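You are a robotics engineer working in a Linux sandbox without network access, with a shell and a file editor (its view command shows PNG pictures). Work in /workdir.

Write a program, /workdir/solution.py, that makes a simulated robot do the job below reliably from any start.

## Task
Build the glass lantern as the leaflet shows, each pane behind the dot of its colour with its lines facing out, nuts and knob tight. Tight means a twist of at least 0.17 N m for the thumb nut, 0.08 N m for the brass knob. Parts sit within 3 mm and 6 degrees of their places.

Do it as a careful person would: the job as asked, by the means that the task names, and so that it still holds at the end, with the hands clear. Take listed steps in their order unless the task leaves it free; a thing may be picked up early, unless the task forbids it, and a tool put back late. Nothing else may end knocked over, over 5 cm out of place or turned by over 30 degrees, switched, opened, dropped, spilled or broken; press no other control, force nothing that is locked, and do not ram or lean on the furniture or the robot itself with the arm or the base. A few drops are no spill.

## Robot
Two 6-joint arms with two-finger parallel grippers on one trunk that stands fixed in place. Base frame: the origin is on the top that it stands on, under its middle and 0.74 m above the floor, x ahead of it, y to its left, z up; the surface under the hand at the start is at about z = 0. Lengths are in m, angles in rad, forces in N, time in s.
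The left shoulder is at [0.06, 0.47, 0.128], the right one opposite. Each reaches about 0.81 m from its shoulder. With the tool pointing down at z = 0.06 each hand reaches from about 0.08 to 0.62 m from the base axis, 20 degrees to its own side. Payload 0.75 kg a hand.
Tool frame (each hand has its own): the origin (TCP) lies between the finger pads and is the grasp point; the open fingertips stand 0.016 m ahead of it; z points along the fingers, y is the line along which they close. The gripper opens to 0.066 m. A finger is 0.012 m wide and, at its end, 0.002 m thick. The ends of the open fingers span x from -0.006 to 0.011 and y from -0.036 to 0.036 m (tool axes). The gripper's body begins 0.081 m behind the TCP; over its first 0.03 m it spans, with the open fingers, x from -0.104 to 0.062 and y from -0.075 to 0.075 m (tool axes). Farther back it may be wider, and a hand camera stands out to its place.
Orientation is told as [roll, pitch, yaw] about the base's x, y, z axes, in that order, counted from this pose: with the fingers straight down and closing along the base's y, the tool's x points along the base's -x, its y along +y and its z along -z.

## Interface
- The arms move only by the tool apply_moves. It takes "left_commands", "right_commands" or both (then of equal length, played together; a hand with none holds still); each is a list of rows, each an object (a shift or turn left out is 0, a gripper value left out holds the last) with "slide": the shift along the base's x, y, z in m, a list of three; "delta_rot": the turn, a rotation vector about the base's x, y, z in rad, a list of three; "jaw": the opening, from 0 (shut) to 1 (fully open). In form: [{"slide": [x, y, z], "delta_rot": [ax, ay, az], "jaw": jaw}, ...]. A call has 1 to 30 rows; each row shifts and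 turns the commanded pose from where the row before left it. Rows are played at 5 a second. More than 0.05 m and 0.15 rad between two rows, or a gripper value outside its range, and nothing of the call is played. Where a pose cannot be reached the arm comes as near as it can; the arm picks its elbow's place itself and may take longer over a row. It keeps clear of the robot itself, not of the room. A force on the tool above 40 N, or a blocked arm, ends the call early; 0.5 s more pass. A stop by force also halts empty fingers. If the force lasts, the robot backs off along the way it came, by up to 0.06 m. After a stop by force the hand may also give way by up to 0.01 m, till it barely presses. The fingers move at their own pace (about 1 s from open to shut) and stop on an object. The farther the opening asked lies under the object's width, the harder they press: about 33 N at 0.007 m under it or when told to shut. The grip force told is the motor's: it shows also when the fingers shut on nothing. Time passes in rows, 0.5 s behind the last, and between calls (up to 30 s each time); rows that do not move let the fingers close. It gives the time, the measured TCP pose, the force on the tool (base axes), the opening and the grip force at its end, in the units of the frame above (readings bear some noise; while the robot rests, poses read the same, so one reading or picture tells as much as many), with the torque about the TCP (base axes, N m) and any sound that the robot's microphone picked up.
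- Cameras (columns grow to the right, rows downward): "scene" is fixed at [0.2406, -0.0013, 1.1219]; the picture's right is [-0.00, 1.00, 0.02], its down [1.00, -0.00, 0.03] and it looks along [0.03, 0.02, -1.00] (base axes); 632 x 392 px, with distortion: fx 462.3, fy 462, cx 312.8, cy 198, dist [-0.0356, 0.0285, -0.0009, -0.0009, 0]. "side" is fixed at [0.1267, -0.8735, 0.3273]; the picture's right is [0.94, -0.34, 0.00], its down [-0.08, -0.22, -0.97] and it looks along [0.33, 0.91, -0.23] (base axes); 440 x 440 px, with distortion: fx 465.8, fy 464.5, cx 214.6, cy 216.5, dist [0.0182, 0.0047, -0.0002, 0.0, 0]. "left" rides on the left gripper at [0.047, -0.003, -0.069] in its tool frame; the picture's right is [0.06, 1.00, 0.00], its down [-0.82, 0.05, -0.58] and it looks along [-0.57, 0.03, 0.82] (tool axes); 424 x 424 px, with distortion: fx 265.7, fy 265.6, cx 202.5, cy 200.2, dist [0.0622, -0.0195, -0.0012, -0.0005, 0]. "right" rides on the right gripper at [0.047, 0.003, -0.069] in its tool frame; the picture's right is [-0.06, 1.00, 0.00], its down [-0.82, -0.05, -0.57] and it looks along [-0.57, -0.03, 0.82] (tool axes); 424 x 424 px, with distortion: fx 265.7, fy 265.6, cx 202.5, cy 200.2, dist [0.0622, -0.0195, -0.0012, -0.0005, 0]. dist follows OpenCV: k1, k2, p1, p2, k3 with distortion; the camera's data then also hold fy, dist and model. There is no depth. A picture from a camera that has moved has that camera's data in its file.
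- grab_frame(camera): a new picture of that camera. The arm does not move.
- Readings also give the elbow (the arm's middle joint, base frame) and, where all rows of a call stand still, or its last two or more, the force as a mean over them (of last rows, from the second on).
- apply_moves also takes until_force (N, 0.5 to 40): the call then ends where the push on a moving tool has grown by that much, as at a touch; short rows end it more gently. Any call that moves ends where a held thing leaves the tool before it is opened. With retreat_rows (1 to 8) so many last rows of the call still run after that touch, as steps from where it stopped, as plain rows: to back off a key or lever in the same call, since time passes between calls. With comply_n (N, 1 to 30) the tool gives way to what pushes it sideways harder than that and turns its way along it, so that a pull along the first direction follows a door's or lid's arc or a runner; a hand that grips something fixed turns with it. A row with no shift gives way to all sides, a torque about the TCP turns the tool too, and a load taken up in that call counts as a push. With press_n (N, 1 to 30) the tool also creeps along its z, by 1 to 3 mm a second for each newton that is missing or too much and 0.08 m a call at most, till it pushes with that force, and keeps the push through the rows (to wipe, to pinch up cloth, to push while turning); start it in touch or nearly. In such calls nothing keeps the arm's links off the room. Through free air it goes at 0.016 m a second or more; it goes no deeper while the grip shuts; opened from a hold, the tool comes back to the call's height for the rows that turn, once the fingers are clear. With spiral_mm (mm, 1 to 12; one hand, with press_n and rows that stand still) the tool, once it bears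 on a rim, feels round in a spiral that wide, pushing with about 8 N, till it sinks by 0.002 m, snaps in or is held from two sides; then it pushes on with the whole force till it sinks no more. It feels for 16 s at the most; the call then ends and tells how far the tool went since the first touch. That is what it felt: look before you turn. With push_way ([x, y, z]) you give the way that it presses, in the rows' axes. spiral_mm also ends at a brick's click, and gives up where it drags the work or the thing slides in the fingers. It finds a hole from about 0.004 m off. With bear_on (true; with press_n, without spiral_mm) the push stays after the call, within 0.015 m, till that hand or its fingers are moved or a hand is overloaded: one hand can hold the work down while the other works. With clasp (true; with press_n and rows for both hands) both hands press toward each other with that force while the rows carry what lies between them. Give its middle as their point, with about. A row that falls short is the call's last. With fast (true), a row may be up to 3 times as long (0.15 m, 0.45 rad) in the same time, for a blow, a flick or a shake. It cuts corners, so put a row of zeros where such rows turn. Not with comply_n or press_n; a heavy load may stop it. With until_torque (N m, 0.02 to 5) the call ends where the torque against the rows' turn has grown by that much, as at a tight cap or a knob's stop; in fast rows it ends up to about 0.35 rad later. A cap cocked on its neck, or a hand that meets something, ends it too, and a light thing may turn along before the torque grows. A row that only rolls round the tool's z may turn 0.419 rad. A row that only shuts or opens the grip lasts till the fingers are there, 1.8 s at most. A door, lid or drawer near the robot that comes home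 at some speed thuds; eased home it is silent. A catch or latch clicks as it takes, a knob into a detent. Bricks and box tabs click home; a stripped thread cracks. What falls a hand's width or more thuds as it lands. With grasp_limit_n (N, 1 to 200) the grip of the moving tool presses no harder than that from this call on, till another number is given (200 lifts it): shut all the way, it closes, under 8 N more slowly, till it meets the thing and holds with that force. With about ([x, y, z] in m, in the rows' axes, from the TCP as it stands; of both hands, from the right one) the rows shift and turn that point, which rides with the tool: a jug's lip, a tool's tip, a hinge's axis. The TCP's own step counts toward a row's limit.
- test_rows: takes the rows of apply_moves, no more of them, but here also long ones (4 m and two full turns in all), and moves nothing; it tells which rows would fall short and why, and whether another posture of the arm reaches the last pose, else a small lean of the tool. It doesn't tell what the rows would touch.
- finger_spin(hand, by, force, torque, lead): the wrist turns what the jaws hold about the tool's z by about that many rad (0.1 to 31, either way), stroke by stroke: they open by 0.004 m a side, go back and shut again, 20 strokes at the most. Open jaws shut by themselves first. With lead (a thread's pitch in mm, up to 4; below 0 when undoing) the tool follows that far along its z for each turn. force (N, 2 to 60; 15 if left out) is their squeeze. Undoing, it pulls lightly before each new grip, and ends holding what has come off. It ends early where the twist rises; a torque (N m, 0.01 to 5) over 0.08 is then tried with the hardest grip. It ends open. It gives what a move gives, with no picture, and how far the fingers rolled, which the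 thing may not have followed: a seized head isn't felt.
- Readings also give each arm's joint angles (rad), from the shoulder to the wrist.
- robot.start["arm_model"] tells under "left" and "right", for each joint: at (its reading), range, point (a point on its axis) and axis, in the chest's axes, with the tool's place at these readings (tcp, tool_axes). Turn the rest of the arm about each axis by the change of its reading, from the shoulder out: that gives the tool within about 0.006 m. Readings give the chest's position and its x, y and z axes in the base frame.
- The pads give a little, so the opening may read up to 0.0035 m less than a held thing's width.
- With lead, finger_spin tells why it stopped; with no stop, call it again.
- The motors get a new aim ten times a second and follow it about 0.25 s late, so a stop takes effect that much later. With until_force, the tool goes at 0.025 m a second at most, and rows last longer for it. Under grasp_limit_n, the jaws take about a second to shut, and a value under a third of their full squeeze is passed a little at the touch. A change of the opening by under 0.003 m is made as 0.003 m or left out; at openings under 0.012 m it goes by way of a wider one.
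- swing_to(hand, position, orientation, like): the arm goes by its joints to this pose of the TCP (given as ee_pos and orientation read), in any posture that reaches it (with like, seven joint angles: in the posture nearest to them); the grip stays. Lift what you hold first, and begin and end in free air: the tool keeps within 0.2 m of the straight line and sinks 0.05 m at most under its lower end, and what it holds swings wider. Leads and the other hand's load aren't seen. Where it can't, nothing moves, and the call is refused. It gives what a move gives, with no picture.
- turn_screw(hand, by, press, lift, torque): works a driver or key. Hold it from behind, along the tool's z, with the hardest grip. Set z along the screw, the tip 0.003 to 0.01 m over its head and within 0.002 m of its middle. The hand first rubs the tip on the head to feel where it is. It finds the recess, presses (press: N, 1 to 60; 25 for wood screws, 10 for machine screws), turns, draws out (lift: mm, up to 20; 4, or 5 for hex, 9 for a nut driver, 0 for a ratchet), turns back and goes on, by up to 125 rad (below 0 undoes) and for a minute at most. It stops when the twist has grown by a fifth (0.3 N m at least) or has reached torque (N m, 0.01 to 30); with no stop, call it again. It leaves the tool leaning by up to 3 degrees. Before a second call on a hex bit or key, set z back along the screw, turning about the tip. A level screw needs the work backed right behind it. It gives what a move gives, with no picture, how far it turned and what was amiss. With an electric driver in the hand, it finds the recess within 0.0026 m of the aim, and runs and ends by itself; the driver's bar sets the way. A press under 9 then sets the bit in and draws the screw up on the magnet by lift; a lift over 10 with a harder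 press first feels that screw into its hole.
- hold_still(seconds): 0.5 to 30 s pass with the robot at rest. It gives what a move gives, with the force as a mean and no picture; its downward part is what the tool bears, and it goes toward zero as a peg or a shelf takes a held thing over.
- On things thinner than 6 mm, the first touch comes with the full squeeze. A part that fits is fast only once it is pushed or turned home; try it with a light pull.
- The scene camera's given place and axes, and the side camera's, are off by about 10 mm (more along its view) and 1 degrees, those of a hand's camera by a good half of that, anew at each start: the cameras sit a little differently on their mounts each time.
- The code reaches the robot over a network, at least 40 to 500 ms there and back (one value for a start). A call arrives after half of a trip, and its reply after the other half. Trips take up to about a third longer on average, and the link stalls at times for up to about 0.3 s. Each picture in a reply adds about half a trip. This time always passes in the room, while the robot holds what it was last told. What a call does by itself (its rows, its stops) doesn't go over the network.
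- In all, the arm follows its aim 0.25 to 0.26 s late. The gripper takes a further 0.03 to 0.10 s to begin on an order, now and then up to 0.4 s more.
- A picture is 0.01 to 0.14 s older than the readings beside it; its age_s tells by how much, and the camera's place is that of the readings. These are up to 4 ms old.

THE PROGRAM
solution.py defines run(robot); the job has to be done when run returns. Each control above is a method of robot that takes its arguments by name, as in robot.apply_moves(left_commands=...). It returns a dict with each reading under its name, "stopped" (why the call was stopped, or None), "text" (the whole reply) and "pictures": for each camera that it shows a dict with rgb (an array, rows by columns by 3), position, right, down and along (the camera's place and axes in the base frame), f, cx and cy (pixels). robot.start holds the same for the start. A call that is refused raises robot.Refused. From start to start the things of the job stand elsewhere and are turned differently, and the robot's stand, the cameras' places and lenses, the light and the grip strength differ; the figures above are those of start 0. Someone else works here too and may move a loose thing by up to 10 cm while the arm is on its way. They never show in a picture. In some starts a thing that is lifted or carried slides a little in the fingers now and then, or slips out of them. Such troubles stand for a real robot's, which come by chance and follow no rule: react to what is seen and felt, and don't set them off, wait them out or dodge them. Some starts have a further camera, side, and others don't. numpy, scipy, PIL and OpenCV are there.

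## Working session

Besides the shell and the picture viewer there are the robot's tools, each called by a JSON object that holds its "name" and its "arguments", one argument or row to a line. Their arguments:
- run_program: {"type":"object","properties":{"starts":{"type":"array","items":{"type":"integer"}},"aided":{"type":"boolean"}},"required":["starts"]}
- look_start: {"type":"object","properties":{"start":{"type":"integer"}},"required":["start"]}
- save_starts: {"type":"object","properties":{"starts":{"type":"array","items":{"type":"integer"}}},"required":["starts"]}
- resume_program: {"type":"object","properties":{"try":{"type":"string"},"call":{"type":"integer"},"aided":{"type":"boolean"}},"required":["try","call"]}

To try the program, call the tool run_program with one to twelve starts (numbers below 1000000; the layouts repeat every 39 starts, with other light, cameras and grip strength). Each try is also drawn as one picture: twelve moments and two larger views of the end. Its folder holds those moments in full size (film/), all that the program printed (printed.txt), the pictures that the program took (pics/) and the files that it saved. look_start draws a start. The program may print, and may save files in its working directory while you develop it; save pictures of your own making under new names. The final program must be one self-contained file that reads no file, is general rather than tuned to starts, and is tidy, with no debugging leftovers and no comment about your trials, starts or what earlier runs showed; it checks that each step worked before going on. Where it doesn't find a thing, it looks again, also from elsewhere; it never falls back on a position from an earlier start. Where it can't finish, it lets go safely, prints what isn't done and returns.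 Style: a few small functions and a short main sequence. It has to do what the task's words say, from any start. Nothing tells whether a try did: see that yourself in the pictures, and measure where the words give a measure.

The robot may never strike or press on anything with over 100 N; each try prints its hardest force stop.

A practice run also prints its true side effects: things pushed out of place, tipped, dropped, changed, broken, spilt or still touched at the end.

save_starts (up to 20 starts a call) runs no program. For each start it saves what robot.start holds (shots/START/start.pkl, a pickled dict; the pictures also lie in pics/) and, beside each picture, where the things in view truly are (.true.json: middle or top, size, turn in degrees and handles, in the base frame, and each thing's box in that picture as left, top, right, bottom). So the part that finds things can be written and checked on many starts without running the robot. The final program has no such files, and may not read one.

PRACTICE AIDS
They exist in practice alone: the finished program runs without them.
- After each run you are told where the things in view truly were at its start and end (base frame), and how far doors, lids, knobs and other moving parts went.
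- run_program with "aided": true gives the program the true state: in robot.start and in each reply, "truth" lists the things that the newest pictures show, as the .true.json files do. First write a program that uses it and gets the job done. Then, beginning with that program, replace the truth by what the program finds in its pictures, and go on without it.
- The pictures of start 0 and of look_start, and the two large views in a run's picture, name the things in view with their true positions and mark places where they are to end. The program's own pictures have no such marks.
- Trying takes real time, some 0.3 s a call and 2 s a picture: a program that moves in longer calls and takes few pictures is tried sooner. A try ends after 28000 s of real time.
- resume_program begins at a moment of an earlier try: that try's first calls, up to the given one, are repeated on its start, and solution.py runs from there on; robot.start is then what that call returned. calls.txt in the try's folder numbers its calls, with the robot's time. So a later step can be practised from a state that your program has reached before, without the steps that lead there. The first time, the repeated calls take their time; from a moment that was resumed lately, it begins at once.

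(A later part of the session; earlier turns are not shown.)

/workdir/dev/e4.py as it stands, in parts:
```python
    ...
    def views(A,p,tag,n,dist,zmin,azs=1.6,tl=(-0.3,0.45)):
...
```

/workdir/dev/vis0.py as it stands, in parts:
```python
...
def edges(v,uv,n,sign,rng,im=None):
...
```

```bash
mkdir -p /workdir/src && cd /workdir && cat > src/a_geometry.py <<'E'
"""Builds the glass lantern with two arms, guided by 3-D outline models fitted to the pictures.

Poses are 4 x 4 matrices in the base frame. A part's own origin is the middle of its underside.
"""
import itertools

import cv2
import numpy as np
from numpy.linalg import inv, norm
from scipy.optimize import least_squares
from scipy.spatial import ConvexHull
from scipy.spatial.transform import Rotation

X, Y, Z = np.eye(3)
DOWN = np.diag([-1.0, 1.0, -1.0])
SIXTH = np.pi / 3


class Trouble(Exception):
    """A step did not work out."""


# ---------------------------------------------------------------- geometry

def rot(vector):
    return cv2.Rodrigues(np.array(vector, float))[0]


def pose(position=(0, 0, 0), axes=np.eye(3)):
    T = np.eye(4)
    T[:3, :3], T[:3, 3] = axes, position
    return T


def motion(six):
    return pose(six[:3], rot(six[3:]))


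def six_of(T):
    return np.r_[T[:3, 3], Rotation.from_matrix(T[:3, :3]).as_rotvec()]


def upright(position, yaw=0.0):
    return pose(position, rot(Z * yaw))


def lifted(T, height):
    return pose(Z * height) @ T


def turned_about(T, pivot, vector):
    return pose(pivot, rot(vector)) @ pose(-pivot) @ T


def carry(T, points):
    return points @ T[:3, :3].T + T[:3, 3]


def heading(angle):
    return np.stack([np.cos(angle), np.sin(angle), np.zeros_like(angle)], -1)


def bearing(vector):
    return np.arctan2(vector[1], vector[0])


def wrap(angle, period=2 * np.pi):
    return (angle + period / 2) % period - period / 2


def apart(A, B):
    """Level distance between the origins of two poses."""
    return norm(A[:2, 3] - B[:2, 3])


def tool_axes(azimuth, lean=np.zeros(3)):
    """Fingers down and the camera facing the azimuth, then tipped by the level rotation vector lean."""
    return rot(lean) @ rot(Z * azimuth) @ DOWN


def tipping(towards, angle):
    """The lean that points the fingers by an angle towards an azimuth."""
    return angle * heading(towards - np.pi / 2)


def lean_of(T):
    axis = np.cross(-Z, T[:3, 2])
    return axis * np.arctan2(norm(axis), -T[2, 2]) / max(norm(axis), 1e-12)


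class Solid:
    """A convex body, kept as its bounding planes and as points along its edges."""

    def __init__(self, corners):
        corners = np.array(corners, float)
        hull = ConvexHull(corners)
        self.planes = hull.equations[np.unique(hull.equations.round(6), axis=0, return_index=True)[1]]
        touches = np.abs(corners @ self.planes[:, :3].T + self.planes[:, 3]) < 1e-6
        points = np.vstack([np.linspace(corners[i], corners[j], 2 + int(norm(corners[i] - corners[j]) / 0.01))
                            for i, j in itertools.combinations(hull.vertices, 2)
                            if (touches[i] & touches[j]).sum() > 1])
        self.points = points[np.unique((points / 0.006).round(), axis=0, return_index=True)[1]]

    def distance(self, points):
        return (points @ self.planes[:, :3].T + self.planes[:, 3]).max(-1)

    def hides(self, points, eye, margin):
        """Which of the points lie behind the body, grown by the margin, as seen from the eye."""
        outside = points @ self.planes[:, :3].T + self.planes[:, 3] - margin
        rate = (eye - points) @ self.planes[:, :3].T
        crossing = -outside / np.where(rate == 0, 1e-12, rate)
        return np.where(rate < 0, crossing, 0).max(1).clip(0) < np.where(rate < 0, 1, crossing).min(1).clip(None, 1)


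def box(xs, ys, zs):
    return Solid(list(itertools.product(xs, ys, zs)))


def lathe(profile, at=np.zeros(3), sides=12):
    """A convex body of revolution from (radius, height) pairs."""
    around = heading(np.arange(sides) * 2 * np.pi / sides)
    return Solid(np.vstack([at + r * around + z * Z for r, z in profile]))
E
cat > src/b_arm.py <<'E'


# ---------------------------------------------------------------- the arms

JOINT_LOW = np.array([-3.0, -1.5, 0.2, -2.8, 0.3, -2.95])
JOINT_HIGH = np.array([3.0, 1.36, 2.8, 2.8, 2.12, 2.95])
WRIST_REACH = 0.595
OPEN = 0.066
FINGER = Solid([(x * half, y, z) for half, thick, z in [(0.006, 0.002, 0.016), (0.011, 0.007, 0.0),
                                                        (0.031, 0.028, -0.048), (0.022, 0.028, -0.081)]
                for x in (-1, 1) for y in (0, thick)])
HAND = [box((-0.033, 0.033), (-0.078, 0.078), (-0.112, -0.081)),
        box((-0.045, 0.045), (-0.05, 0.05), (-0.24, -0.112)),
        box((0.03, 0.063), (-0.013, 0.013), (-0.11, -0.066)),
        box((-0.105, -0.03), (-0.025, 0.025), (-0.15, -0.09))]


def hand_solids(opening):
    """The bodies of a hand, each with its pose in the tool frame."""
    fingers = [(FINGER, pose(side * opening / 2 * Y, np.diag([side, side, 1]))) for side in (1, -1)]
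    return fingers + [(solid, pose()) for solid in HAND]


def friction_band(q):
    """How far each joint's command has to lead it, going back and going on."""
    load = 4.2 * (np.sin(q[1]) + np.sin(q[1] + q[2]))
    return (np.array([-4, -8 - 5 * load, -18, -4, -4, -4]) / 1000,
            np.array([4, 8 - 1.2 * load, 0, 4, 4, 4]) / 1000)


def rows_between(A, B):
    slide, turn = B[:3, 3] - A[:3, 3], six_of(B @ inv(A))[3:]
    count = 1 + int(max(norm(slide) / 0.048, norm(turn) / 0.145))
    return [{"slide": list(slide / count), "delta_rot": list(turn / count)} for _ in range(count)]


class Arm:
    """One arm, moved in true poses: its joint offsets and its friction are made up for here."""

    def __init__(self, robot, side):
        self.robot, self.side = robot, side
        model = robot.start["arm_model"][side]
        chain = np.vstack([np.array(model["point"])[[1, 3, 5]], model["tcp"]])
        self.shoulder = chain[0] + robot.start["chest position"]
        self.links = norm(np.diff(chain, axis=0), axis=1)
        self.offsets = np.zeros(6)
        self.sightings = []
        self.held = None
        self.grip = None
        self.read(robot.start)
        self.bracket = inv(self.forward(self.q)) @ camera_pose(robot.start["pictures"][side])
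        self.mount = self.bracket
        self.slack = friction_band(self.q)[0] / 2
        self.aim = self.q + self.slack

    def forward(self, q):
        T = pose(self.shoulder, rot(Z * q[0]) @ rot(Y * q[1])) @ pose(Z * self.links[0], rot(Y * q[2]))
        return T @ pose(Z * self.links[1], rot(Z * q[3]) @ rot(Y * q[4])) @ pose(Z * self.links[2], rot(Z * q[5]))

    def wrist(self, T):
        return T[:3, 3] - self.links[2] * T[:3, 2] - self.shoulder

    def joints(self, T):
        wrist, (upper, fore, _) = self.wrist(T), self.links
        elbow = np.arccos(np.clip((wrist @ wrist - upper ** 2 - fore ** 2) / (2 * upper * fore), -1, 1))
        pitch = np.arctan2(norm(wrist[:2]), wrist[2]) - np.arctan2(fore * np.sin(elbow), upper + fore * np.cos(elbow))
        M = (rot(Z * bearing(wrist)) @ rot(Y * (pitch + elbow))).T @ T[:3, :3]
        return np.array([bearing(wrist), pitch, elbow, np.arctan2(M[1, 2], M[0, 2]),
                         np.arccos(np.clip(M[2, 2], -1, 1)), np.arctan2(M[2, 1], -M[2, 0])])

    def reaches(self, T):
        q = self.joints(T) - self.offsets
        return norm(self.wrist(T)) < WRIST_REACH + 0.001 and (JOINT_LOW < q).all() and (q < JOINT_HIGH).all()

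    def within_reach(self, T, pivot=None):
        """The pose, tipped about the pivot just as far as the arm needs to get there."""
        pivot = T[:3, 3] if pivot is None else pivot
        for _ in range(40):
            wrist = self.wrist(T)
            excess = norm(wrist) - WRIST_REACH
            if excess < 1e-4:
                break
            gain = np.cross(wrist / norm(wrist), wrist + self.shoulder - pivot) * [1, 1, 0]
            T = turned_about(T, pivot, gain / norm(gain) * min(0.05, excess / norm(gain)))
        return T

    def radial(self, position):
        return bearing(position - self.shoulder)

    @property
    def tcp(self):
        return self.forward(self.q + self.offsets)

    def read(self, reply):
        axes = Rotation.from_euler("xyz", reply[self.side + "_orientation"]).as_matrix() @ DOWN
        self.q = self.joints(pose(reply[self.side + "_ee_pos"], axes))
        self.opening = reply[self.side + "_gripper_width"]
        self.reply = reply
        if self.held:
            self.held.pose = self.tcp @ self.grip

    def attitude(self, T):
        """A pose as position, lean and an azimuth that counts whole turns the way the wrist joint does."""
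        lean, q = lean_of(T), self.joints(T)
        azimuth = bearing((rot(-lean) @ T[:3, :3] @ DOWN)[:, 0])
        return np.r_[T[:3, 3], lean, q[0] - q[5] + wrap(azimuth - q[0] + q[5])]

    def line(self, A, B, stride=0.035):
        """Evenly spaced poses from A (left out) to B."""
        a, b = self.attitude(A), self.attitude(B)
        count = 1 + int(max(norm((b - a)[:3]) / stride, norm((b - a)[3:]) / 0.12))
        return [self.within_reach(pose(s[:3], tool_axes(s[6], s[3:6]))) for s in np.linspace(a, b, count + 1)[1:]]

    def follow(self, path, opening=None, pressing=False, **options):
        """Plays the poses. While pressing, the arm is expected to stay behind its command."""
        rows, q = [], self.q
        for T in path:
            goal = self.joints(T) - self.offsets
            self.slack = np.clip(self.slack + 20 * (goal - q), *friction_band(goal))
            rows += rows_between(self.forward(self.aim), self.forward(goal + self.slack))
            q, self.aim = goal, goal + self.slack
        rows += rows_between(pose(), pose())
        if opening is not None:
            rows[0]["jaw"] = float(np.clip(opening / OPEN, 0, 1))
        for first in range(0, len(rows), 30):
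            self.read(self.robot.apply_moves(**{self.side + "_commands": rows[first:first + 30]}, **options))
            if self.reply["stopped"]:
                self.forget_aim()
                return False
        if not pressing:
            self.aim = self.q + self.slack
        return True

    def forget_aim(self):
        self.slack = np.mean(friction_band(self.q), 0)
        self.aim = self.q + self.slack

    def go(self, *goals, stride=0.035, **options):
        """Moves in straight lines through the goals, easing into the last."""
        path = [self.tcp]
        for goal in goals:
            path += self.line(path[-1], goal, stride)
        a, b = self.attitude(path[-2]), self.attitude(path[-1])
        if norm(a - b) > 0.008:
            path[-1:-1] = [pose(s[:3], tool_axes(s[6], s[3:6])) for s in (b + 0.4 * (a - b), b + 0.1 * (a - b))]
        if not self.follow(path[1:], **options):
            raise Trouble(self.reply["stopped"])
E
cat > src/c_vision.py <<'E'


# ---------------------------------------------------------------- pictures

def camera_pose(picture):
    axes = np.array([picture["right"], picture["down"], picture["along"]]).T
    return pose(picture["position"], Rotation.from_matrix(axes).as_matrix())


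def sample(image, uv):
    uv = uv.astype(np.float32)
    return cv2.remap(image, uv[..., 0], uv[..., 1], cv2.INTER_CUBIC, borderMode=cv2.BORDER_REPLICATE)


class View:
    """A picture with its lens, its camera's pose and the bodies that may hide what is behind them."""

    def __init__(self, picture):
        self.image = picture["rgb"].astype(np.float32)
        self.focal = np.array([picture["f"], picture.get("fy", picture["f"])])
        self.centre = np.array([picture["cx"], picture["cy"]])
        self.distortion = np.array(picture.get("dist", np.zeros(5)), float)
        self.pose = camera_pose(picture)
        self.blinds = []

    def project(self, points):
        p = carry(inv(self.pose), points)
        x, y = np.moveaxis(p[..., :2] / np.maximum(p[..., 2:], 1e-3), -1, 0).clip(-3, 3)
        k1, k2, p1, p2, k3 = self.distortion
        r = np.minimum(x * x + y * y, 2)
        bulge = 1 + r * (k1 + r * (k2 + r * k3))
        return self.centre + self.focal * np.stack([x * bulge + 2 * p1 * x * y + p2 * (r + 2 * x * x),
                                                    y * bulge + 2 * p2 * x * y + p1 * (r + 2 * y * y)], -1)

    def rays(self, uv):
        flat = cv2.undistortPoints(((uv - self.centre) / self.focal).reshape(-1, 1, 2), np.eye(3), self.distortion)
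        return np.c_[flat.reshape(-1, 2), np.ones(len(flat))] @ self.pose[:3, :3].T

    def frames(self, uv):
        return ((uv > 3) & (uv < np.array(self.image.shape[1::-1]) - 4)).all(-1)

    def shows(self, points):
        seen = self.frames(self.project(points))
        for solid, T, margin in self.blinds:
            back = inv(T)
            seen[seen] = ~solid.hides(carry(back, points[seen]), carry(back, self.pose[:3, 3]), margin)
        return seen


# An outline is an array with a row for each point on an edge: the point, the edge's direction, a direction
# across it, and whether the picture gets brighter (1) or darker (-1) that way, or may do either (0).

def circle(radius, height, count, change=0, at=np.zeros(3)):
    angles = (np.arange(count) + 0.5) * 2 * np.pi / count
    out = heading(angles)
    return np.c_[at + radius * out + height * Z, heading(angles + np.pi / 2), out, np.full(count, change)]


def segment(a, b, across, count, change=0):
    a, b = np.array(a, float), np.array(b, float)
    share = (np.arange(count)[:, None] + 0.5) / count
    return np.c_[a + share * (b - a), np.tile(np.r_[(b - a) / norm(b - a), across, change], (count, 1))]


def flanks(profile, eye, count, change=0, at=np.zeros(3)):
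    """The silhouette of a body of revolution."""
    lines, eye = [np.zeros((0, 10))], eye - at
    for (r0, z0), (r1, z1) in zip(profile, profile[1:]):
        cosine = (r0 + (r1 - r0) * (eye[2] - z0) / (z1 - z0 + 1e-9)) / (norm(eye[:2]) + 1e-9)
        for side in (1, -1) if abs(cosine) < 1 else ():
            out = heading(bearing(eye) + side * np.arccos(cosine))
            lines.append(segment(at + r0 * out + z0 * Z, at + r1 * out + z1 * Z, out, count, change))
    return np.vstack(lines)


def outline_in(view, shape, T):
    """What a view shows of a shape's outline at a pose: points, pixels, normals and brightness changes."""
    eye = carry(inv(T), view.pose[:3, 3])
    outline = shape.outline(eye)
    for solid in shape.solids:
        outline = outline[~solid.hides(outline[:, :3], eye, -0.0002)]
    outline = outline[view.shows(carry(T, outline[:, :3]))]
    points = carry(T, outline[:, :3])
    uv = view.project(points)
    along, across = (view.project(points + 1e-4 * outline[:, i:i + 3] @ T[:3, :3].T) - uv for i in (3, 6))
    normal = along[:, ::-1] * [1, -1] / (norm(along, axis=1, keepdims=True) + 1e-12)
    return points, uv, normal * np.where((normal * across).sum(1) < 0, -1, 1)[:, None], outline[:, 9]


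def nearest_edges(view, uv, normal, change, span):
    """For each pixel, how far along its normal the likeliest edge lies, and how clear that edge is."""
    steps = np.arange(-span - 1, span + 1.01, 0.5)
    line = uv[:, None] + steps[:, None] * normal[:, None]
    profile = sum(sample(view.image, line + side * normal[:, None, ::-1] * [1, -1]) for side in (-1, 0, 1)) / 3
    slope = profile[:, 2:] - profile[:, :-2]
    strength = norm(slope, axis=2) * (change[:, None] * slope.sum(2) >= 0)
    strength *= 100 / (profile[:, 1:-1].max(2).clip(0) + 40)
    before, peak, after, steps = strength[:, :-2], strength[:, 1:-1], strength[:, 2:], steps[2:-2]
    score = np.minimum(peak, 25) * ((peak >= before) & (peak > after)) * np.exp(-(steps / span) ** 2)
    best = np.arange(len(uv)), score.argmax(1)
    bend = np.minimum(before[best] - 2 * peak[best] + after[best], -1e-6)
    clarity = np.clip((peak[best] - 3) / 12, 0, 1) * (score[best] > 0)
    return (steps[best[1]] + 0.25 * (before[best] - after[best]) / bend) * (clarity > 0), clarity


def fit(views, shape, T, freedom, frame=None, spans=(8, 5, 3, 2, 2)):
    """Shifts and turns a pose till the shape's outline lies on the edges in the views.

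    The freedom is the expected error along and about the frame's axes. Gives the new pose, the share of the
    outline that found an edge, and the information matrix."""
    frame = T if frame is None else frame
    local, prior, x = inv(frame) @ T, np.diag(1 / np.array(freedom) ** 2), np.zeros(6)
    for span in spans:
        moved, rows = frame @ motion(x), []
        for view in views:
            points, uv, normal, change = outline_in(view, shape, moved @ local)
            if len(points):
                pull = np.stack([((view.project(points + 1e-5 * axis) - uv) * normal).sum(1) / 1e-5
                                 for axis in moved[:3, :3].T], 1)
                rows.append(np.c_[pull, np.cross(carry(inv(moved), points), pull),
                                  np.stack(nearest_edges(view, uv, normal, change, span), 1)])
        if sum(map(len, rows)) < 10:
            return T, 0.0, prior
        rows = np.vstack(rows)
        J, offset, clarity, dx = rows[:, :6], rows[:, 6], rows[:, 7], np.zeros(6)
        for _ in range(4):
            weight = 2 * clarity / (1 + (3 * (offset - J @ dx) / span) ** 2) ** 2
            information = J.T @ (J * weight[:, None]) + prior
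            dx = np.linalg.solve(information, J.T @ (weight * offset) - prior @ x)
        x += dx
    return frame @ motion(x) @ local, np.mean((np.abs(offset - J @ dx) < 1) * np.sqrt(clarity)), information
E
cat > src/d_shapes.py <<'E'


# ---------------------------------------------------------------- the parts

COLOURS = ["red", "orange", "yellow", "green", "blue", "purple"]
BASE_TOP = 0.018
ROD_CIRCLE = 0.072
PANE_CIRCLE = ROD_CIRCLE * np.cos(SIXTH / 2)
RODS = [ROD_CIRCLE * heading((k + 0.5) * SIXTH) for k in range(6)]
ROD_TOPS = [0.131, 0.143] * 3


class Shape:
    def __init__(self, outline, *solids):
        self.outline, self.solids = outline, solids
        self.points = np.vstack([solid.points for solid in solids])


def base_outline(eye):
    rim = circle(0.096, BASE_TOP - 0.0034, 90, 1)
    rim[(rim[:, 6:9] * (eye - rim[:, :3])).sum(1) > 0, 2] = 0
    lines = [rim]
    for k in range(6):
        out, along = heading(k * SIXTH), heading(k * SIXTH + np.pi / 2)
        lines.append(circle(0.0095, BASE_TOP, 14, -1, 0.08 * out))
        for side in (1, -1):
            middle = (PANE_CIRCLE + side * 0.0018) * out + (BASE_TOP + 0.0044) * Z
            lines.append(segment(middle - 0.026 * along, middle + 0.026 * along, side * out, 8, -1))
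    return np.vstack(lines)


def turned_shape(profile, *marks):
    """A shape from a convex (radius, height) profile, with further circles as (radius, height, change)."""
    circles = [circle(r, z, 32) for r, z in profile] + [circle(r, z, 12, change) for r, z, change in marks]
    return Shape(lambda eye: np.vstack(circles + [flanks(profile, eye, 8)]), lathe(profile))


SHAPES = {
    "base": Shape(base_outline, lathe([(0.096, 0), (0.096, BASE_TOP - 0.0034)], sides=24),
                  *[lathe([(0.003, BASE_TOP), (0.003, top)], rod, 6) for rod, top in zip(RODS, ROD_TOPS)]),
}


class Part:
    def __init__(self, kind, T, colour=None):
        self.kind, self.pose, self.colour = kind, T, colour
        self.shape = SHAPES[kind]
E
cat > src/e_calibrate.py <<'E'


# ---------------------------------------------------------------- looking and calibrating

def hand_view(arm, picture):
    """The view of a hand's camera, at its true pose."""
    view = View(picture)
    view.q = arm.q = arm.joints(view.pose @ inv(arm.bracket))
    view.pose = arm.tcp @ arm.mount
    view.blinds = [(solid, arm.tcp @ T, 0.0015) for solid, T in hand_solids(arm.opening)[:2]]
    return view


def snap(arm):
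    return hand_view(arm, arm.robot.grab_frame(camera=arm.side)["pictures"][arm.side])


def viewpoint(arm, target, azimuth, lean, distance):
    """A tool pose whose camera has the target in the clear part of its picture."""
    axes = tool_axes(azimuth, lean)
    eye = target - distance * axes @ [-np.sin(0.35), 0, np.cos(0.35)]
    return arm.within_reach(pose(eye - axes @ arm.mount[:3, 3], axes), target)


def calibrate(arms, base):
    """Solves for the joint offsets, the cameras' mounts and the base's pose from all sightings of the base."""
    start = upright(base.pose[:3, 3] * [1, 1, 0], bearing(base.pose[:3, 0]))
    spread = np.r_[0.05, 0.05, 0.2, np.tile([0.03] * 6 + [0.005] * 3 + [0.01] * 3, len(arms))]

    def unpack(x):
        return start @ upright([x[0], x[1], 0], x[2]), x[3:].reshape(-1, 2, 6)

    def misfit(x):
        T, errors = unpack(x)
        return np.concatenate([x / spread] + [
            weight @ six_of(inv(arm.forward(q + offsets) @ arm.bracket @ motion(shift) @ seen) @ T)
            for arm, (offsets, shift) in zip(arms, errors) for q, seen, weight in arm.sightings])

    base.pose, errors = unpack(least_squares(misfit, 0 * spread, x_scale=spread, loss="soft_l1", f_scale=2).x)
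    for arm, (offsets, shift) in zip(arms, errors):
        arm.offsets, arm.mount = offsets, arm.bracket @ motion(shift)


def record_sighting(arm, view, T, information):
    floor = np.diag([2e-4] * 3 + [5e-4] * 3) ** 2
    arm.sightings.append((view.q, inv(view.pose) @ T, np.linalg.cholesky(inv(inv(information) + floor)).T))
E
cat > dev/hooks.py <<'E'


# ================================================================ DEV
import pickle, base64, traceback, time, copy, zlib
np.set_printoptions(precision=4, suppress=True, linewidth=170)
LOG = []; REPLIES = []; CALLS = [0]
MM = np.array([1e3, 1e3, 1e3, 57.3, 57.3, 57.3])


class Proxy:
    def __init__(s, robot):
        s._r = robot; s.start = robot.start; s.Refused = robot.Refused

    def __getattr__(s, name):
        if name.startswith('__'): raise AttributeError(name)
        f = getattr(s._r, name)

        def call(**kw):
            r = f(**kw); CALLS[0] += 1
            q = dict(r); q['pictures'] = {k: dict(p, rgb=cv2.imencode('.png', p['rgb'])[1]) for k, p in (r.get('pictures') or {}).items()}
            REPLIES.append((CALLS[0], name, kw, q))
            if r.get('stopped'): print('  [%d] STOP' % CALLS[0], name, r['stopped'])
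            return r
        return call


def note(kind, **kw):
    LOG.append(dict(kind=kind, call=CALLS[0], **kw))


def dump(robot):
    pickle.dump(dict(log=LOG, replies=REPLIES, start=dict(robot.start)), open('log.pkl', 'wb'))


def truth(robot, word):
    return [(np.array(t['centre']), np.radians(t['yaw']), t['name']) for t in robot.start['truth'] if word in t['name']]
E
cat > dev/x1.py <<'E'


def coarse_shift(view, shape, T, rad=45):
    points, uv, n, change = outline_in(view, shape, T)
    G = cv2.GaussianBlur(view.image.max(2), (0, 0), 1.5)
    gx, gy = cv2.Sobel(G, cv2.CV_32F, 1, 0), cv2.Sobel(G, cv2.CV_32F, 0, 1); m = np.hypot(gx, gy) + 40
    gx, gy = np.pad(gx / m, rad), np.pad(gy / m, rad); S = np.zeros((2 * rad + 1,) * 2)
    for (x, y), nn, sg in zip(uv.round().astype(int), n, change):
        d = gx[y:y + 2 * rad + 1, x:x + 2 * rad + 1] * nn[0] + gy[y:y + 2 * rad + 1, x:x + 2 * rad + 1] * nn[1]
        S += d * sg if sg else .5 * np.abs(d)
    y, x = np.unravel_index(S.argmax(), S.shape); c = uv.mean(0); a, b = view.rays(np.array([c, c + [x - rad, y - rad]]))
    return turned_about(T, view.pose[:3, 3], np.cross(a / norm(a), b / norm(b)))


def park(arm):
    p = arm.shoulder * [1, 1, 0] + [.19, .08 * np.sign(arm.shoulder[1]), .28]
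    arm.go(pose(arm.tcp[:3, 3] * [1, 1, 0] + Z * max(.24, arm.tcp[2, 3]), arm.tcp[:3, :3]), pose(p, tool_axes(0.)))


def shot(arm, tag):
    v = snap(arm); note('view', tag=tag, side=arm.side, q=v.q, pose=v.pose, tcp=arm.tcp, opening=arm.opening); return v


def settle(arm, G, n=4):
    for i in range(n):
        e = six_of(inv(G) @ arm.tcp) * MM
        print('   settle', i, e.round(2))
        arm.go(G)


def run(robot):
    robot = Proxy(robot)
    try: main(robot)
    except Exception: traceback.print_exc(file=__import__('sys').stdout)
    dump(robot)


VIEWS = [(0, 0, .3, .30), (0, 0, .6, .36), (1.4, 0, .3, .28), (-1.4, 0, .3, .28), (0, 0, 0, .25), (2.6, 0, .6, .28), (.7, 1.2, .45, .27), (-.7, -1.2, .45, .27)]


def main(robot):
    arms = L, R = Arm(robot, 'left'), Arm(robot, 'right')
    for a in arms: park(a)
    robot.grab_frame(camera='scene'); note('scene')
    c, yaw, _ = truth(robot, 'base')[0]
    base = Part('base', upright(c * [1, 1, 0], yaw - np.pi / 2)); B0 = base.pose
    for a in arms:
        for az, tw, lean, d in VIEWS:
            t = base.pose[:3, 3] + Z * .02; r = a.radial(t)
            G = viewpoint(a, t, r + az, tipping(r + tw, lean), d)
            if G[2, 3] < .175: G = a.within_reach(lifted(G, .175 - G[2, 3]))
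            if not a.reaches(G): print('skip', az, tw, lean); continue
            a.go(G); v = shot(a, 'base')
            T = coarse_shift(v, base.shape, base.pose)
            T, share, H = fit([v], base.shape, T, [.02] * 3 + [.1] * 3)
            print(a.side[0], az, tw, 'share %.2f' % share, (six_of(inv(base.pose) @ T) * MM).round(2), 'miss', (six_of(inv(G) @ a.tcp) * MM).round(1))
            if share > .5: record_sighting(a, v, T, H); calibrate(arms, base)
        print(a.offsets * 1e3, six_of(inv(a.bracket) @ a.mount) * 1e3, six_of(inv(B0) @ base.pose) * MM)
        # survey views
        sg = np.sign(a.shoulder[1])
        for p in ([(.28, .28), (.5, .33), (.3, .08)] if sg > 0 else [(.14, -.15), (.3, -.3), (.45, -.2), (.5, -.4), (.2, -.45)]):
            t = np.r_[p, 0]; r = a.radial(t)
            G = viewpoint(a, t, r, tipping(r, 0), .33)
            if a.reaches(G): a.go(G); shot(a, 'survey')
        if sg > 0:
            G = pose([.3, .1, .2], tool_axes(-1.)); a.go(lifted(G, .02), G); settle(a, G)
            for w in (.04, .024, .012, .006, 0, .066):
                a.follow([], opening=w); print(w, a.opening); shot(a, 'jaw')
        park(a)
    note('cal', cal=[(a.offsets, a.mount, a.bracket) for a in arms], base=base.pose)
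E
cat > build.sh <<'E'
#!/bin/bash
# usage: build.sh [dev files...]   (no argument: the final program)
cd /workdir; cat src/*.py "$@" > solution.py; python3 -m py_compile solution.py && wc -l solution.py
E
chmod +x build.sh; ./build.sh dev/hooks.py dev/x1.py && python3 -c "
import pickle,numpy as np,solution as s
class R: start=pickle.load(open('shots/0/start.pkl','rb'))
for h in('left','right'):
  a=s.Arm(R,h);print(a.links,a.q,a.tcp[:3,3],R.start[h+'_ee_pos'],R.start[h+'_joint angles'],a.attitude(a.tcp),s.six_of(a.bracket))
print(len(s.SHAPES['base'].points),len(s.FINGER.planes))
"
```

```text
599 solution.py
[0.3059 0.2999 0.1997] [-1.0994  0.7823  0.5473  0.0002  1.8276 -1.0973] [0.2889 0.0213 0.2169] [0.2889, 0.0213, 0.2169] [1.098, 0.586, 0.0, 0.742, 0.0, 1.829, 1.096] [ 0.2889  0.0213  0.2169  0.014   0.007  -0.     -0.002 ] [ 0.0457 -0.0026 -0.0673 -0.4882 -0.4621  1.4591]
[0.3059 0.3    0.1997] [0.4314 0.1952 1.28   0.0009 1.678  0.4295] [ 0.3831 -0.321   0.257 ] [0.3831, -0.321, 0.257] [0.431, -0.002, 0.0, 1.477, 0.002, 1.677, 0.429] [ 0.3831 -0.321   0.257  -0.004   0.011   0.      0.002 ] [ 0.0475  0.0031 -0.068  -0.4679 -0.4984  1.5752]
330 9
```

```bash
cd /workdir && python3 -c "
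import pickle,numpy as np,solution as s
for st in (0,5,6):
  G=pickle.load(open(f'runs/007_start{st}/log.pkl','rb'))
  class R: start=G['start']
  for h in('left','right'):
    a=s.Arm(R,h)
    Xs=np.array([s.six_of(np.linalg.inv(e['T'])@s.camera_pose(e['pic'])) for e in G['log'] if e['kind']=='pic' and e['h']==h and e['tag']!='scene'])
    print(st,h,s.six_of(a.bracket),np.median(Xs,0),Xs.std(0))
"
```

```text
0 left [ 0.0457 -0.0026 -0.0673 -0.4882 -0.4621  1.4591] [ 0.0465 -0.0018 -0.0673 -0.4892 -0.4627  1.46  ] [0.0009 0.0005 0.0002 0.0014 0.001  0.0012]
0 right [ 0.0475  0.0031 -0.068  -0.4679 -0.4984  1.5752] [ 0.0469  0.0031 -0.068  -0.468  -0.4974  1.5753] [0.0004 0.0002 0.0002 0.0012 0.0014 0.0009]
5 left [ 0.0478 -0.0016 -0.0671 -0.4898 -0.4611  1.4599] [ 0.048  -0.0028 -0.0674 -0.4893 -0.4612  1.4594] [0.0005 0.0007 0.0003 0.0011 0.0018 0.0015]
5 right [ 0.0471  0.0024 -0.0684 -0.4685 -0.4974  1.5758] [ 0.0473  0.0029 -0.0681 -0.4695 -0.4973  1.5745] [0.0003 0.0004 0.0002 0.0009 0.0016 0.0008]
6 left [ 0.0483 -0.0023 -0.0668 -0.4901 -0.4628  1.4579] [ 0.0483 -0.0027 -0.0671 -0.4905 -0.4615  1.4582] [0.0005 0.0012 0.0003 0.001  0.0014 0.0007]
6 right [ 0.0471  0.0022 -0.0681 -0.4692 -0.4981  1.5725] [ 0.0473  0.0026 -0.068  -0.4689 -0.4966  1.573 ] [0.0003 0.0004 0.0002 0.0012 0.0012 0.0008]
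```

{"name": "run_program", "arguments": {
  "starts": [0,6,16,25],
  "aided": true
}}

```text
start 0: the program ran to its end; ended at 154 s after 70 calls; force stops 0; side effects: none; picture: runs/009_start0/film.png
truly, at the start (base frame, m): slate lantern base middle [0.256, -0.02, 0.072], turned 170.0 degrees; grooved post middle [0.31, 0.352, 0.067], turned 8.0 degrees; grooved post middle [0.319, 0.288, 0.067], turned 8.0 degrees; grooved post middle [0.328, 0.224, 0.067], turned 8.0 degrees; grooved post middle [0.369, 0.361, 0.067], turned 8.0 degrees; grooved post middle [0.378, 0.297, 0.067], turned 8.0 degrees; grooved post middle [0.388, 0.232, 0.067], turned 8.0 degrees; red pane middle [0.263, -0.309, 0.062], turned -167.0 degrees; orange pane middle [0.235, -0.192, 0.062], turned -167.0 degrees; yellow pane middle [0.281, -0.386, 0.062], turned -167.0 degrees; green pane middle [0.244, -0.231, 0.062], turned -167.0 degrees; blue pane middle [0.272, -0.348, 0.062], turned -167.0 degrees; purple pane middle [0.254, -0.27, 0.062], turned -167.0 degrees; glass candle cup middle [0.416, -0.177, 0.016], turned -16.0 degrees; votive candle middle [0.399, -0.393, 0.025], turned 49.0 degrees; top ring middle [0.558, 0.368, 0.02], turned -112.0 degrees
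truly, at the end (base frame, m): slate lantern base middle [0.256, -0.02, 0.072], turned 170.0 degrees; grooved post middle [0.31, 0.352, 0.067], turned 8.0 degrees; grooved post middle [0.319, 0.288, 0.067], turned 8.0 degrees; grooved post middle [0.328, 0.224, 0.067], turned 8.0 degrees; grooved post middle [0.369, 0.361, 0.067], turned 8.0 degrees; grooved post middle [0.378, 0.297, 0.067], turned 8.0 degrees; grooved post middle [0.388, 0.232, 0.067], turned 8.0 degrees; red pane middle [0.263, -0.309, 0.062], turned -167.0 degrees; orange pane middle [0.235, -0.192, 0.062], turned -167.0 degrees; yellow pane middle [0.281, -0.386, 0.062], turned -167.0 degrees; green pane middle [0.244, -0.231, 0.062], turned -167.0 degrees; blue pane middle [0.272, -0.348, 0.062], turned -167.0 degrees; purple pane middle [0.254, -0.27, 0.062], turned -167.0 degrees; glass candle cup middle [0.416, -0.177, 0.016], turned -16.0 degrees; votive candle middle [0.399, -0.393, 0.025], turned 49.0 degrees; top ring middle [0.558, 0.368, 0.02], turned -112.0 degrees
l 0 0 share 0.99 [12.27  8.39 -0.65  2.95 -0.88  2.06] miss [ 2.3  0.1  1.5 -0.3  0.5  0.1]
l 0 0 share 0.97 [-0.18  0.37 -0.05  0.28  0.26 -0.25] miss [ 1.6  3.6 -1.2  0.2  0.1 -0.1]
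l 1.4 0 share 1.00 [-4.82 -4.98  1.79 -0.32  0.05  0.05] miss [ 2.4  0.1  1.8 -0.1 -0.   0.1]
l -1.4 0 share 0.97 [ 0.4   0.28 -0.23 -0.17 -0.47  0.11] miss [ 3.5  1.5  0.1  0.2 -0.4 -0.4]
l 0 0 share 0.95 [-0.03  0.04  0.18  0.2  -0.06 -0.02] miss [ 0.4 -0.5  0.2 -0.5 -0.   0.4]
l 2.6 0 share 0.99 [-0.05 -0.39  0.25  0.28 -0.03 -0.03] miss [-0.6 -0.9 -0.6  0.1 -0.1  0. ]
l 0.7 1.2 share 0.96 [-0.36  0.44  0.54 -0.47 -0.08  0.07] miss [ 1.3  0.1 -0.9  0.1  0.   0.1]
l -0.7 -1.2 share 0.98 [-0.2   0.31  0.78  0.28  0.09 -0.01] miss [ 3.9  3.3 -0.5 -0.3  0.  -0.1]
[ -0.0196  -4.0502   9.645   13.2861 -45.4466  39.6692] [ 4.5915 -1.5294  5.6414 -0.5839  5.8621  8.1052] [ 2.5772 -9.8505  0.      0.      0.     -0.1839]
   settle 0 [ 2.37  2.57 -9.19 -0.23 -1.38  0.19]
   settle 1 [-2.57 -3.65  9.17  0.43  1.45 -0.31]
   settle 2 [-0.03  2.07  1.17 -0.28 -0.01 -0.15]
   settle 3 [ 0.26 -1.2  -1.22  0.27 -0.08  0.62]
0.04 0.04
0.024 0.024
0.012 0.0119
0.006 0.0059
0 0.0
0.066 0.0659
r 0 0 share 0.96 [-8.5   7.24  0.15  1.23  0.25 -2.59] miss [-0.4 -1.   0.5  0.2  0.1 -0. ]
r 0 0 share 0.85 [ 0.97 -1.44 -0.83  0.11 -0.18 -0.44] miss [ 2.2 -0.1 -2.1 -0.  -0.   0.2]
r 1.4 0 share 0.96 [-2.34  4.89 -0.54  0.92  0.84  0.03] miss [ 1.  -2.1  2.3 -0.4  0.6 -0.1]
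r -1.4 0 share 0.98 [-0.46  0.26 -0.03 -0.01  0.15  0.15] miss [ 2.9  1.6 -5.3 -0.4 -0.6  0. ]
r 0 0 share 0.94 [ 0.14 -0.14 -0.15  0.07 -0.06  0.18] miss [-1.9 -1.7  5.8  0.2  0.4 -0.3]
r 2.6 0 share 0.99 [-0.26  0.34 -0.11  0.46  0.07  0.13] miss [-1.6 -0.3 -2.3  0.2 -0.3  0. ]
r 0.7 1.2 share 0.98 [-0.17 -0.06 -0.39  0.12  0.09 -0.11] miss [-1.2 -1.8  1.  -0.   0.1  0.4]
r -0.7 -1.2 share 0.96 [ 0.78  0.25  0.34 -0.28 -0.02  0.15] miss [ 0.4  2.3 -1.2 -0.2  0.1 -0.2]
[  1.0265  -3.3414  10.2408 -17.3191 -31.4128 -29.3322] [ 0.6328  1.8162  1.3181 15.7446  8.8865  1.9621] [-0.2317 -5.5754  0.      0.      0.     -0.6909]

start 6: the program ran to its end; ended at 135 s after 70 calls; force stops 0; side effects: none; picture: runs/009_start6/film.png
truly, at the start (base frame, m): slate lantern base middle [0.414, 0.032, 0.072], turned -7.0 degrees; grooved post middle [0.308, 0.339, 0.067], turned -5.0 degrees; grooved post middle [0.302, 0.274, 0.067], turned -5.0 degrees; grooved post middle [0.296, 0.209, 0.067], turned -5.0 degrees; grooved post middle [0.368, 0.333, 0.067], turned -5.0 degrees; grooved post middle [0.361, 0.268, 0.067], turned -5.0 degrees; grooved post middle [0.355, 0.204, 0.067], turned -5.0 degrees; red pane middle [0.221, -0.311, 0.062], turned -162.0 degrees; orange pane middle [0.185, -0.197, 0.062], turned -162.0 degrees; yellow pane middle [0.246, -0.387, 0.062], turned -162.0 degrees; green pane middle [0.197, -0.235, 0.062], turned -162.0 degrees; blue pane middle [0.234, -0.349, 0.062], turned -162.0 degrees; purple pane middle [0.209, -0.273, 0.062], turned -162.0 degrees; glass candle cup middle [0.238, 0.064, 0.016], turned 9.0 degrees; votive candle middle [0.242, -0.088, 0.025], turned -114.0 degrees; top ring middle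 [0.531, 0.374, 0.02], turned -83.0 degrees
truly, at the end (base frame, m): slate lantern base middle [0.414, 0.032, 0.072], turned -7.0 degrees; grooved post middle [0.308, 0.339, 0.067], turned -5.0 degrees; grooved post middle [0.302, 0.274, 0.067], turned -5.0 degrees; grooved post middle [0.296, 0.209, 0.067], turned -5.0 degrees; grooved post middle [0.368, 0.333, 0.067], turned -5.0 degrees; grooved post middle [0.361, 0.268, 0.067], turned -5.0 degrees; grooved post middle [0.355, 0.204, 0.067], turned -5.0 degrees; red pane middle [0.221, -0.311, 0.062], turned -162.0 degrees; orange pane middle [0.185, -0.197, 0.062], turned -162.0 degrees; yellow pane middle [0.246, -0.387, 0.062], turned -162.0 degrees; green pane middle [0.197, -0.235, 0.062], turned -162.0 degrees; blue pane middle [0.234, -0.349, 0.062], turned -162.0 degrees; purple pane middle [0.209, -0.273, 0.062], turned -162.0 degrees; glass candle cup middle [0.238, 0.064, 0.016], turned 9.0 degrees; votive candle middle [0.242, -0.088, 0.025], turned -114.0 degrees; top ring middle [0.531, 0.374, 0.02], turned -83.0 degrees
l 0 0 share 0.99 [ -5.46  -1.65 -16.31   1.33   4.19  -4.  ] miss [-0.  -0.  -1.  -0.5  0.3  0.1]
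l 0 0 share 0.96 [ 1.87  2.92 -1.    0.68  0.49  0.41] miss [ 1.4 -1.5 -0.8  0.1 -0.2 -0.3]
l 1.4 0 share 0.96 [-5.15 12.63  2.38  0.36  0.09  0.16] miss [ 1.2  1.3  0.4 -0.1  0.3 -0.1]
l -1.4 0 share 1.00 [-0.27 -0.09 -0.1   0.24  0.26  0.12] miss [ 1.6 -1.6 -0.7  0.3 -0.2 -0.1]
l 0 0 share 0.99 [ 0.4   0.32  0.01 -0.07  0.14 -0.09] miss [ 0.3 -2.6  0.5 -0.6  0.2  0.5]
l 2.6 0 share 0.99 [-0.52  0.79  0.31  0.1  -0.08 -0.  ] miss [-1.6  0.7 -1.6  0.3 -0.2 -0. ]
l 0.7 1.2 share 0.98 [ 0.3  -0.21 -0.06  0.46  0.08 -0.03] miss [ 1.3 -0.6  0.2 -0.2  0.2 -0. ]
l -0.7 -1.2 share 0.98 [ 0.4   0.08  0.7  -0.09  0.08  0.  ] miss [ 0.8 -0.9 -0.3 -0.1  0.1 -0.4]
[ -0.0365  -4.0905   1.9616 -51.5168 -30.2117 -55.4364] [ 7.6475  5.8792 -7.9708 -1.0172  3.77   -4.4872] [ 7.4595 -2.001   0.      0.      0.     -0.4298]
   settle 0 [  1.44   1.13 -10.86  -0.18  -1.52  -0.04]
   settle 1 [-1.   -3.95 11.96  0.3   1.68 -0.  ]
   settle 2 [-2.12  1.83 -1.64 -0.35 -0.44 -0.04]
   settle 3 [ 1.   -1.9  -0.22  0.43  0.01 -0.  ]
0.04 0.04
0.024 0.0241
0.012 0.0119
0.006 0.0061
0 0.0
0.066 0.0659
r 0 0 share 0.98 [-13.14   2.29  21.09   0.91   2.52  -0.74] miss [ 1.1  0.8 -0.2  0.3  0.5 -0.1]
r 0 0 share 0.95 [ 3.8  -1.01 -1.99 -0.14  0.2  -0.36] miss [ 2.   2.   0.2 -0.8  0.5  0.3]
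r 1.4 0 share 0.96 [-0.79  5.14 -0.23 -0.8  -0.36  0.14] miss [ 4.   0.8 -0.3  0.3 -0.2 -0. ]
r -1.4 0 share 0.99 [-0.21  0.33  0.14  0.09  0.06 -0.11] miss [ 1.9  0.8  2.2  0.3 -0.3 -0.4]
r 0 0 share 0.98 [-0.66  0.44  0.52 -0.35 -0.1   0.03] miss [-0.  -0.3 -0.7 -0.3  0.2  0.2]
r 2.6 0 share 0.94 [ 0.38  0.03  0.   -0.13 -0.09 -0.05] miss [-2.1  3.1  1.7 -0.  -0.3  0.2]
r 0.7 1.2 share 0.96 [-1.03 -0.67  0.91 -0.2   0.25  0.1 ] miss [ 0.1  0.  -2.   0.1  0.3 -0.2]
r -0.7 -1.2 share 0.98 [-0.32 -0.41  0.19  0.23 -0.3  -0.05] miss [ 2.8  2.3 -1.5 -0.3  0.1  0.1]
[ -9.9738   3.3032  -0.7645  -5.1467  31.7815 -26.5654] [-0.5845 -3.4143 13.087  13.8706  4.7245  0.0541] [ 3.6359  1.5248  0.      0.      0.     -0.1695]

start 16: the program ran to its end; ended at 136 s after 70 calls; force stops 0; side effects: none; picture: runs/009_start16/film.png
truly, at the start (base frame, m): slate lantern base middle [0.339, 0.039, 0.072], turned 175.0 degrees; grooved post middle [0.277, 0.351, 0.067], turned -12.0 degrees; grooved post middle [0.263, 0.287, 0.067], turned -12.0 degrees; grooved post middle [0.25, 0.224, 0.067], turned -12.0 degrees; grooved post middle [0.335, 0.339, 0.067], turned -12.0 degrees; grooved post middle [0.322, 0.275, 0.067], turned -12.0 degrees; grooved post middle [0.309, 0.211, 0.067], turned -12.0 degrees; red pane middle [0.302, -0.265, 0.062], turned 174.0 degrees; orange pane middle [0.314, -0.146, 0.062], turned 174.0 degrees; yellow pane middle [0.294, -0.345, 0.062], turned 174.0 degrees; green pane middle [0.31, -0.186, 0.062], turned 174.0 degrees; blue pane middle [0.298, -0.305, 0.062], turned 174.0 degrees; purple pane middle [0.306, -0.225, 0.062], turned 174.0 degrees; glass candle cup middle [0.122, -0.076, 0.016], turned -94.0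 degrees; votive candle middle [0.297, -0.447, 0.025], turned 178.0 degrees; top ring middle [0.567, 0.31, 0.02], turned -60.0 degrees
truly, at the end (base frame, m): slate lantern base middle [0.339, 0.039, 0.072], turned 175.0 degrees; grooved post middle [0.277, 0.351, 0.067], turned -12.0 degrees; grooved post middle [0.263, 0.287, 0.067], turned -12.0 degrees; grooved post middle [0.25, 0.224, 0.067], turned -12.0 degrees; grooved post middle [0.335, 0.339, 0.067], turned -12.0 degrees; grooved post middle [0.322, 0.275, 0.067], turned -12.0 degrees; grooved post middle [0.309, 0.211, 0.067], turned -12.0 degrees; red pane middle [0.302, -0.265, 0.062], turned 174.0 degrees; orange pane middle [0.314, -0.146, 0.062], turned 174.0 degrees; yellow pane middle [0.294, -0.345, 0.062], turned 174.0 degrees; green pane middle [0.31, -0.186, 0.062], turned 174.0 degrees; blue pane middle [0.298, -0.305, 0.062], turned 174.0 degrees; purple pane middle [0.306, -0.225, 0.062], turned 174.0 degrees; glass candle cup middle [0.122, -0.076, 0.016], turned -94.0 degrees; votive candle middle [0.297, -0.447, 0.025], turned 178.0 degrees; top ring middle [0.567, 0.31, 0.02], turned -60.0 degrees
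l 0 0 share 1.00 [ 5.61 -1.45  1.03  2.55  0.55  2.86] miss [ 0.3  0.1  0.7  0.2 -0.1  0.2]
l 0 0 share 0.95 [ 0.33 -0.45 -0.07  0.38  0.34 -0.09] miss [ 1.  -3.1 -2.5  0.2  0.1 -0.2]
l 1.4 0 share 1.00 [ 8.27  0.92 -1.4  -0.17 -0.56  0.13] miss [-0.1 -2.1 -0.3 -0.4  0.1 -0.1]
l -1.4 0 share 0.99 [ 0.29  0.39 -0.8  -0.06 -0.19  0.01] miss [ 0.8 -1.6  0.5  0.4 -0.5 -0.4]
l 0 0 share 0.99 [ 0.16 -0.01 -0.13  0.11 -0.05  0.03] miss [-0.9 -1.2  1.2 -0.4  0.2  0.6]
l 2.6 0 share 1.00 [-0.22  0.81  0.14  0.29  0.18 -0.19] miss [-1.3  2.4 -1.   0.  -0.3 -0.2]
l 0.7 1.2 share 0.94 [-0.5   0.12  0.75  0.08 -0.11  0.11] miss [ 0.  -2.3 -1.2  0.2  0.   0. ]
l -0.7 -1.2 share 0.98 [ 0.26 -0.11 -0.62  0.09  0.31  0.01] miss [ 0.8  0.5 -0.8 -0.6  0.3 -0.3]
[  0.0061   3.9629   2.3627  20.4604 -31.0745  54.3866] [-1.6243 -4.5749 -1.8312  3.8945 -2.733   4.0409] [ 3.2192 -7.4533  0.      0.      0.     -0.4932]
   settle 0 [ 2.88  3.21 -8.7  -0.36 -1.17 -0.52]
   settle 1 [-2.38 -2.63  7.19  0.32  0.98  0.37]
   settle 2 [-0.    1.43  0.96 -0.39  0.32 -0.29]
   settle 3 [ 1.38 -0.17  0.25  0.15 -0.16  0.1 ]
0.04 0.04
0.024 0.0239
0.012 0.012
0.006 0.006
0 0.0
0.066 0.066
r 0 0 share 0.99 [-0.7  19.65 -0.81  1.96 -0.34  0.59] miss [-0.4  2.5  1.   0.1 -0.  -0.6]
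r 0 0 share 0.84 [ 1.76 -1.03  2.34 -0.26 -0.14 -0.48] miss [ 1.3  0.1 -1.7 -0.3  0.4  0.4]
r 1.4 0 share 1.00 [-8.36  1.08 -1.37  0.08 -0.27  0.  ] miss [ 2.2  2.2  1.9  0.   0.1 -0. ]
r -1.4 0 share 1.00 [-0.16  0.95  0.16  0.26  0.22  0.06] miss [ 1.6  1.7 -0.4  0.3 -0.2  0.1]
r 0 0 share 1.00 [ 0.4  -0.28  0.15 -0.1   0.12 -0.07] miss [ 1.3 -0.4  0.1 -0.7  0.1  0.2]
r 2.6 0 share 1.00 [ 0.18  0.82 -0.36  0.62 -0.43  0.29] miss [ 0.6  1.2 -0.5  0.1 -0.  -0.2]
r 0.7 1.2 share 0.98 [-0.76  0.41 -1.24  0.06  0.17 -0.13] miss [0.5 1.1 0.1 0.2 0.1 0. ]
r -0.7 -1.2 share 0.94 [ 0.64 -0.2   0.32  0.18 -0.05  0.22] miss [ 1.5  2.2  0.3 -0.1  0.1 -0.1]
[ 11.405    1.6378   6.6902 -41.2037 -16.4158  24.9283] [-5.0108  1.5117 -1.6913  1.2926 -1.5758  3.0894] [-0.8927 -2.8686  0.      0.      0.     -0.742 ]

start 25: the program ran to its end; ended at 151 s after 70 calls; force stops 0; side effects: none; picture: runs/009_start25/film.png
truly, at the start (base frame, m): slate lantern base middle [0.39, 0.049, 0.072], turned 93.0 degrees; grooved post middle [0.248, 0.349, 0.067], turned -21.0 degrees; grooved post middle [0.225, 0.288, 0.067], turned -21.0 degrees; grooved post middle [0.201, 0.228, 0.067], turned -21.0 degrees; grooved post middle [0.304, 0.327, 0.067], turned -21.0 degrees; grooved post middle [0.281, 0.267, 0.067], turned -21.0 degrees; grooved post middle [0.257, 0.206, 0.067], turned -21.0 degrees; red pane middle [0.319, -0.305, 0.062], turned 159.0 degrees; orange pane middle [0.362, -0.193, 0.062], turned 159.0 degrees; yellow pane middle [0.29, -0.38, 0.062], turned 159.0 degrees; green pane middle [0.347, -0.231, 0.062], turned 159.0 degrees; blue pane middle [0.304, -0.343, 0.062], turned 159.0 degrees; purple pane middle [0.333, -0.268, 0.062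], turned 159.0 degrees; glass candle cup middle [0.104, -0.271, 0.016], turned -53.0 degrees; votive candle middle [0.241, 0.0, 0.025], turned 1.0 degrees; top ring middle [0.512, 0.399, 0.02], turned -104.0 degrees
truly, at the end (base frame, m): slate lantern base middle [0.39, 0.049, 0.072], turned 93.0 degrees; grooved post middle [0.248, 0.349, 0.067], turned -21.0 degrees; grooved post middle [0.225, 0.288, 0.067], turned -21.0 degrees; grooved post middle [0.201, 0.228, 0.067], turned -21.0 degrees; grooved post middle [0.304, 0.327, 0.067], turned -21.0 degrees; grooved post middle [0.281, 0.267, 0.067], turned -21.0 degrees; grooved post middle [0.257, 0.206, 0.067], turned -21.0 degrees; red pane middle [0.319, -0.305, 0.062], turned 159.0 degrees; orange pane middle [0.362, -0.193, 0.062], turned 159.0 degrees; yellow pane middle [0.29, -0.38, 0.062], turned 159.0 degrees; green pane middle [0.347, -0.231, 0.062], turned 159.0 degrees; blue pane middle [0.304, -0.343, 0.062], turned 159.0 degrees; purple pane middle [0.333, -0.268, 0.062], turned 159.0 degrees; glass candle cup middle [0.104, -0.271, 0.016], turned -53.0 degrees; votive candle middle [0.241, 0.0, 0.025], turned 1.0 degrees; top ring middle [0.512, 0.399, 0.02], turned -104.0 degrees
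l 0 0 share 0.99 [ -7.24 -23.5    0.28  -2.44   0.81  -2.39] miss [-0.4  0.9  1.  -0.1  0.4 -0.1]
l 0 0 share 0.90 [ 2.67 -2.71  3.6   0.38 -1.08  0.09] miss [-0.4 -2.1 -2.5  0.6 -0.2  0.3]
l 1.4 0 share 1.00 [ 5.05  9.21  0.34  0.22 -0.23  0.1 ] miss [ 1.3 -0.6  3.5 -0.4  0.3 -0.4]
l -1.4 0 share 0.98 [-0.3  -0.41  0.18  0.12  0.2   0.06] miss [-0.4  2.4 -0.4  0.2 -0.4 -0. ]
l 0 0 share 0.98 [ 0.69 -0.23  0.35 -0.06  0.29 -0.06] miss [-0.1  0.9  0.2 -0.4  0.4  0.3]
l 2.6 0 share 0.99 [-0.09 -0.17  0.2  -0.09  0.08 -0.09] miss [-0.1  2.4 -1.  -0.  -0.5  0.2]
l 0.7 1.2 share 0.94 [-0.08 -0.44  0.34  0.27 -0.12  0.04] miss [ 0.4 -2.6  0.5 -0.   0.1 -0.4]
l -0.7 -1.2 share 0.99 [ 0.11  0.31  0.35 -0.29  0.13  0.07] miss [ 1.5  2.8  0.1  0.3 -0.1 -0.4]
[ -0.0674  -2.3848  12.017   45.1252  12.5037 -53.9042] [  0.3168   0.5998 -10.7912   5.0519  10.2767   0.8824] [1.2455 4.7939 0.     0.     0.     0.6698]
   settle 0 [  2.97  -0.44 -12.44   0.15  -1.5    0.04]
   settle 1 [-5.23  0.72 11.72  0.02  0.9  -0.22]
   settle 2 [ 1.72 -0.08 -1.24 -0.23  0.19 -0.09]
   settle 3 [-1.14  0.17  1.52  0.19  0.12  0.16]
0.04 0.04
0.024 0.0239
0.012 0.012
0.006 0.006
0 0.0
0.066 0.0659
r 0 0 share 0.98 [ 4.55 -7.91 -1.29 -1.23  0.5  -1.43] miss [ 0.5 -0.1  1.3  0.5  0.4 -0.1]
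r 0 0 share 0.91 [ 0.11 -0.57  0.18  0.19 -0.15  0.24] miss [ 0.3 -2.6  1.8 -0.1  0.3  0.9]
r 1.4 0 share 1.00 [-3.83 -0.93 -0.12 -0.12  0.16  0.02] miss [ 1.2  1.1  0.4 -0.3 -0.3 -0.6]
r -1.4 0 share 0.96 [0.67 0.28 0.07 0.17 0.08 0.14] miss [ 4.7  1.6 -3.9  0.  -0.6 -0.2]
r 0 0 share 1.00 [ 0.05  0.26  0.24 -0.11  0.14  0.03] miss [-1.2 -1.1  2.3 -0.2  0.2  0.1]
r 2.6 0 share 1.00 [ 0.06 -0.29 -0.16  0.1   0.17 -0.01] miss [-0.6  3.   1.2 -0.1 -0.3  0. ]
r 0.7 1.2 share 1.00 [-0.3   1.23  0.97  0.1   0.09 -0.16] miss [-1.2 -0.2 -2.3  0.3  0.4 -0.4]
r -0.7 -1.2 share 0.96 [ 0.19  0.28  0.41 -0.18 -0.18  0.09] miss [ 1.   2.4 -1.2 -0.2 -0.2  0.1]
[  9.5764   8.1729 -12.4167   3.9644 -14.4214 -11.8266] [-1.2561 -5.5041 -3.5125 -1.0412  3.0216  0.8024] [1.5315 5.0693 0.     0.     0.     0.6469]
```

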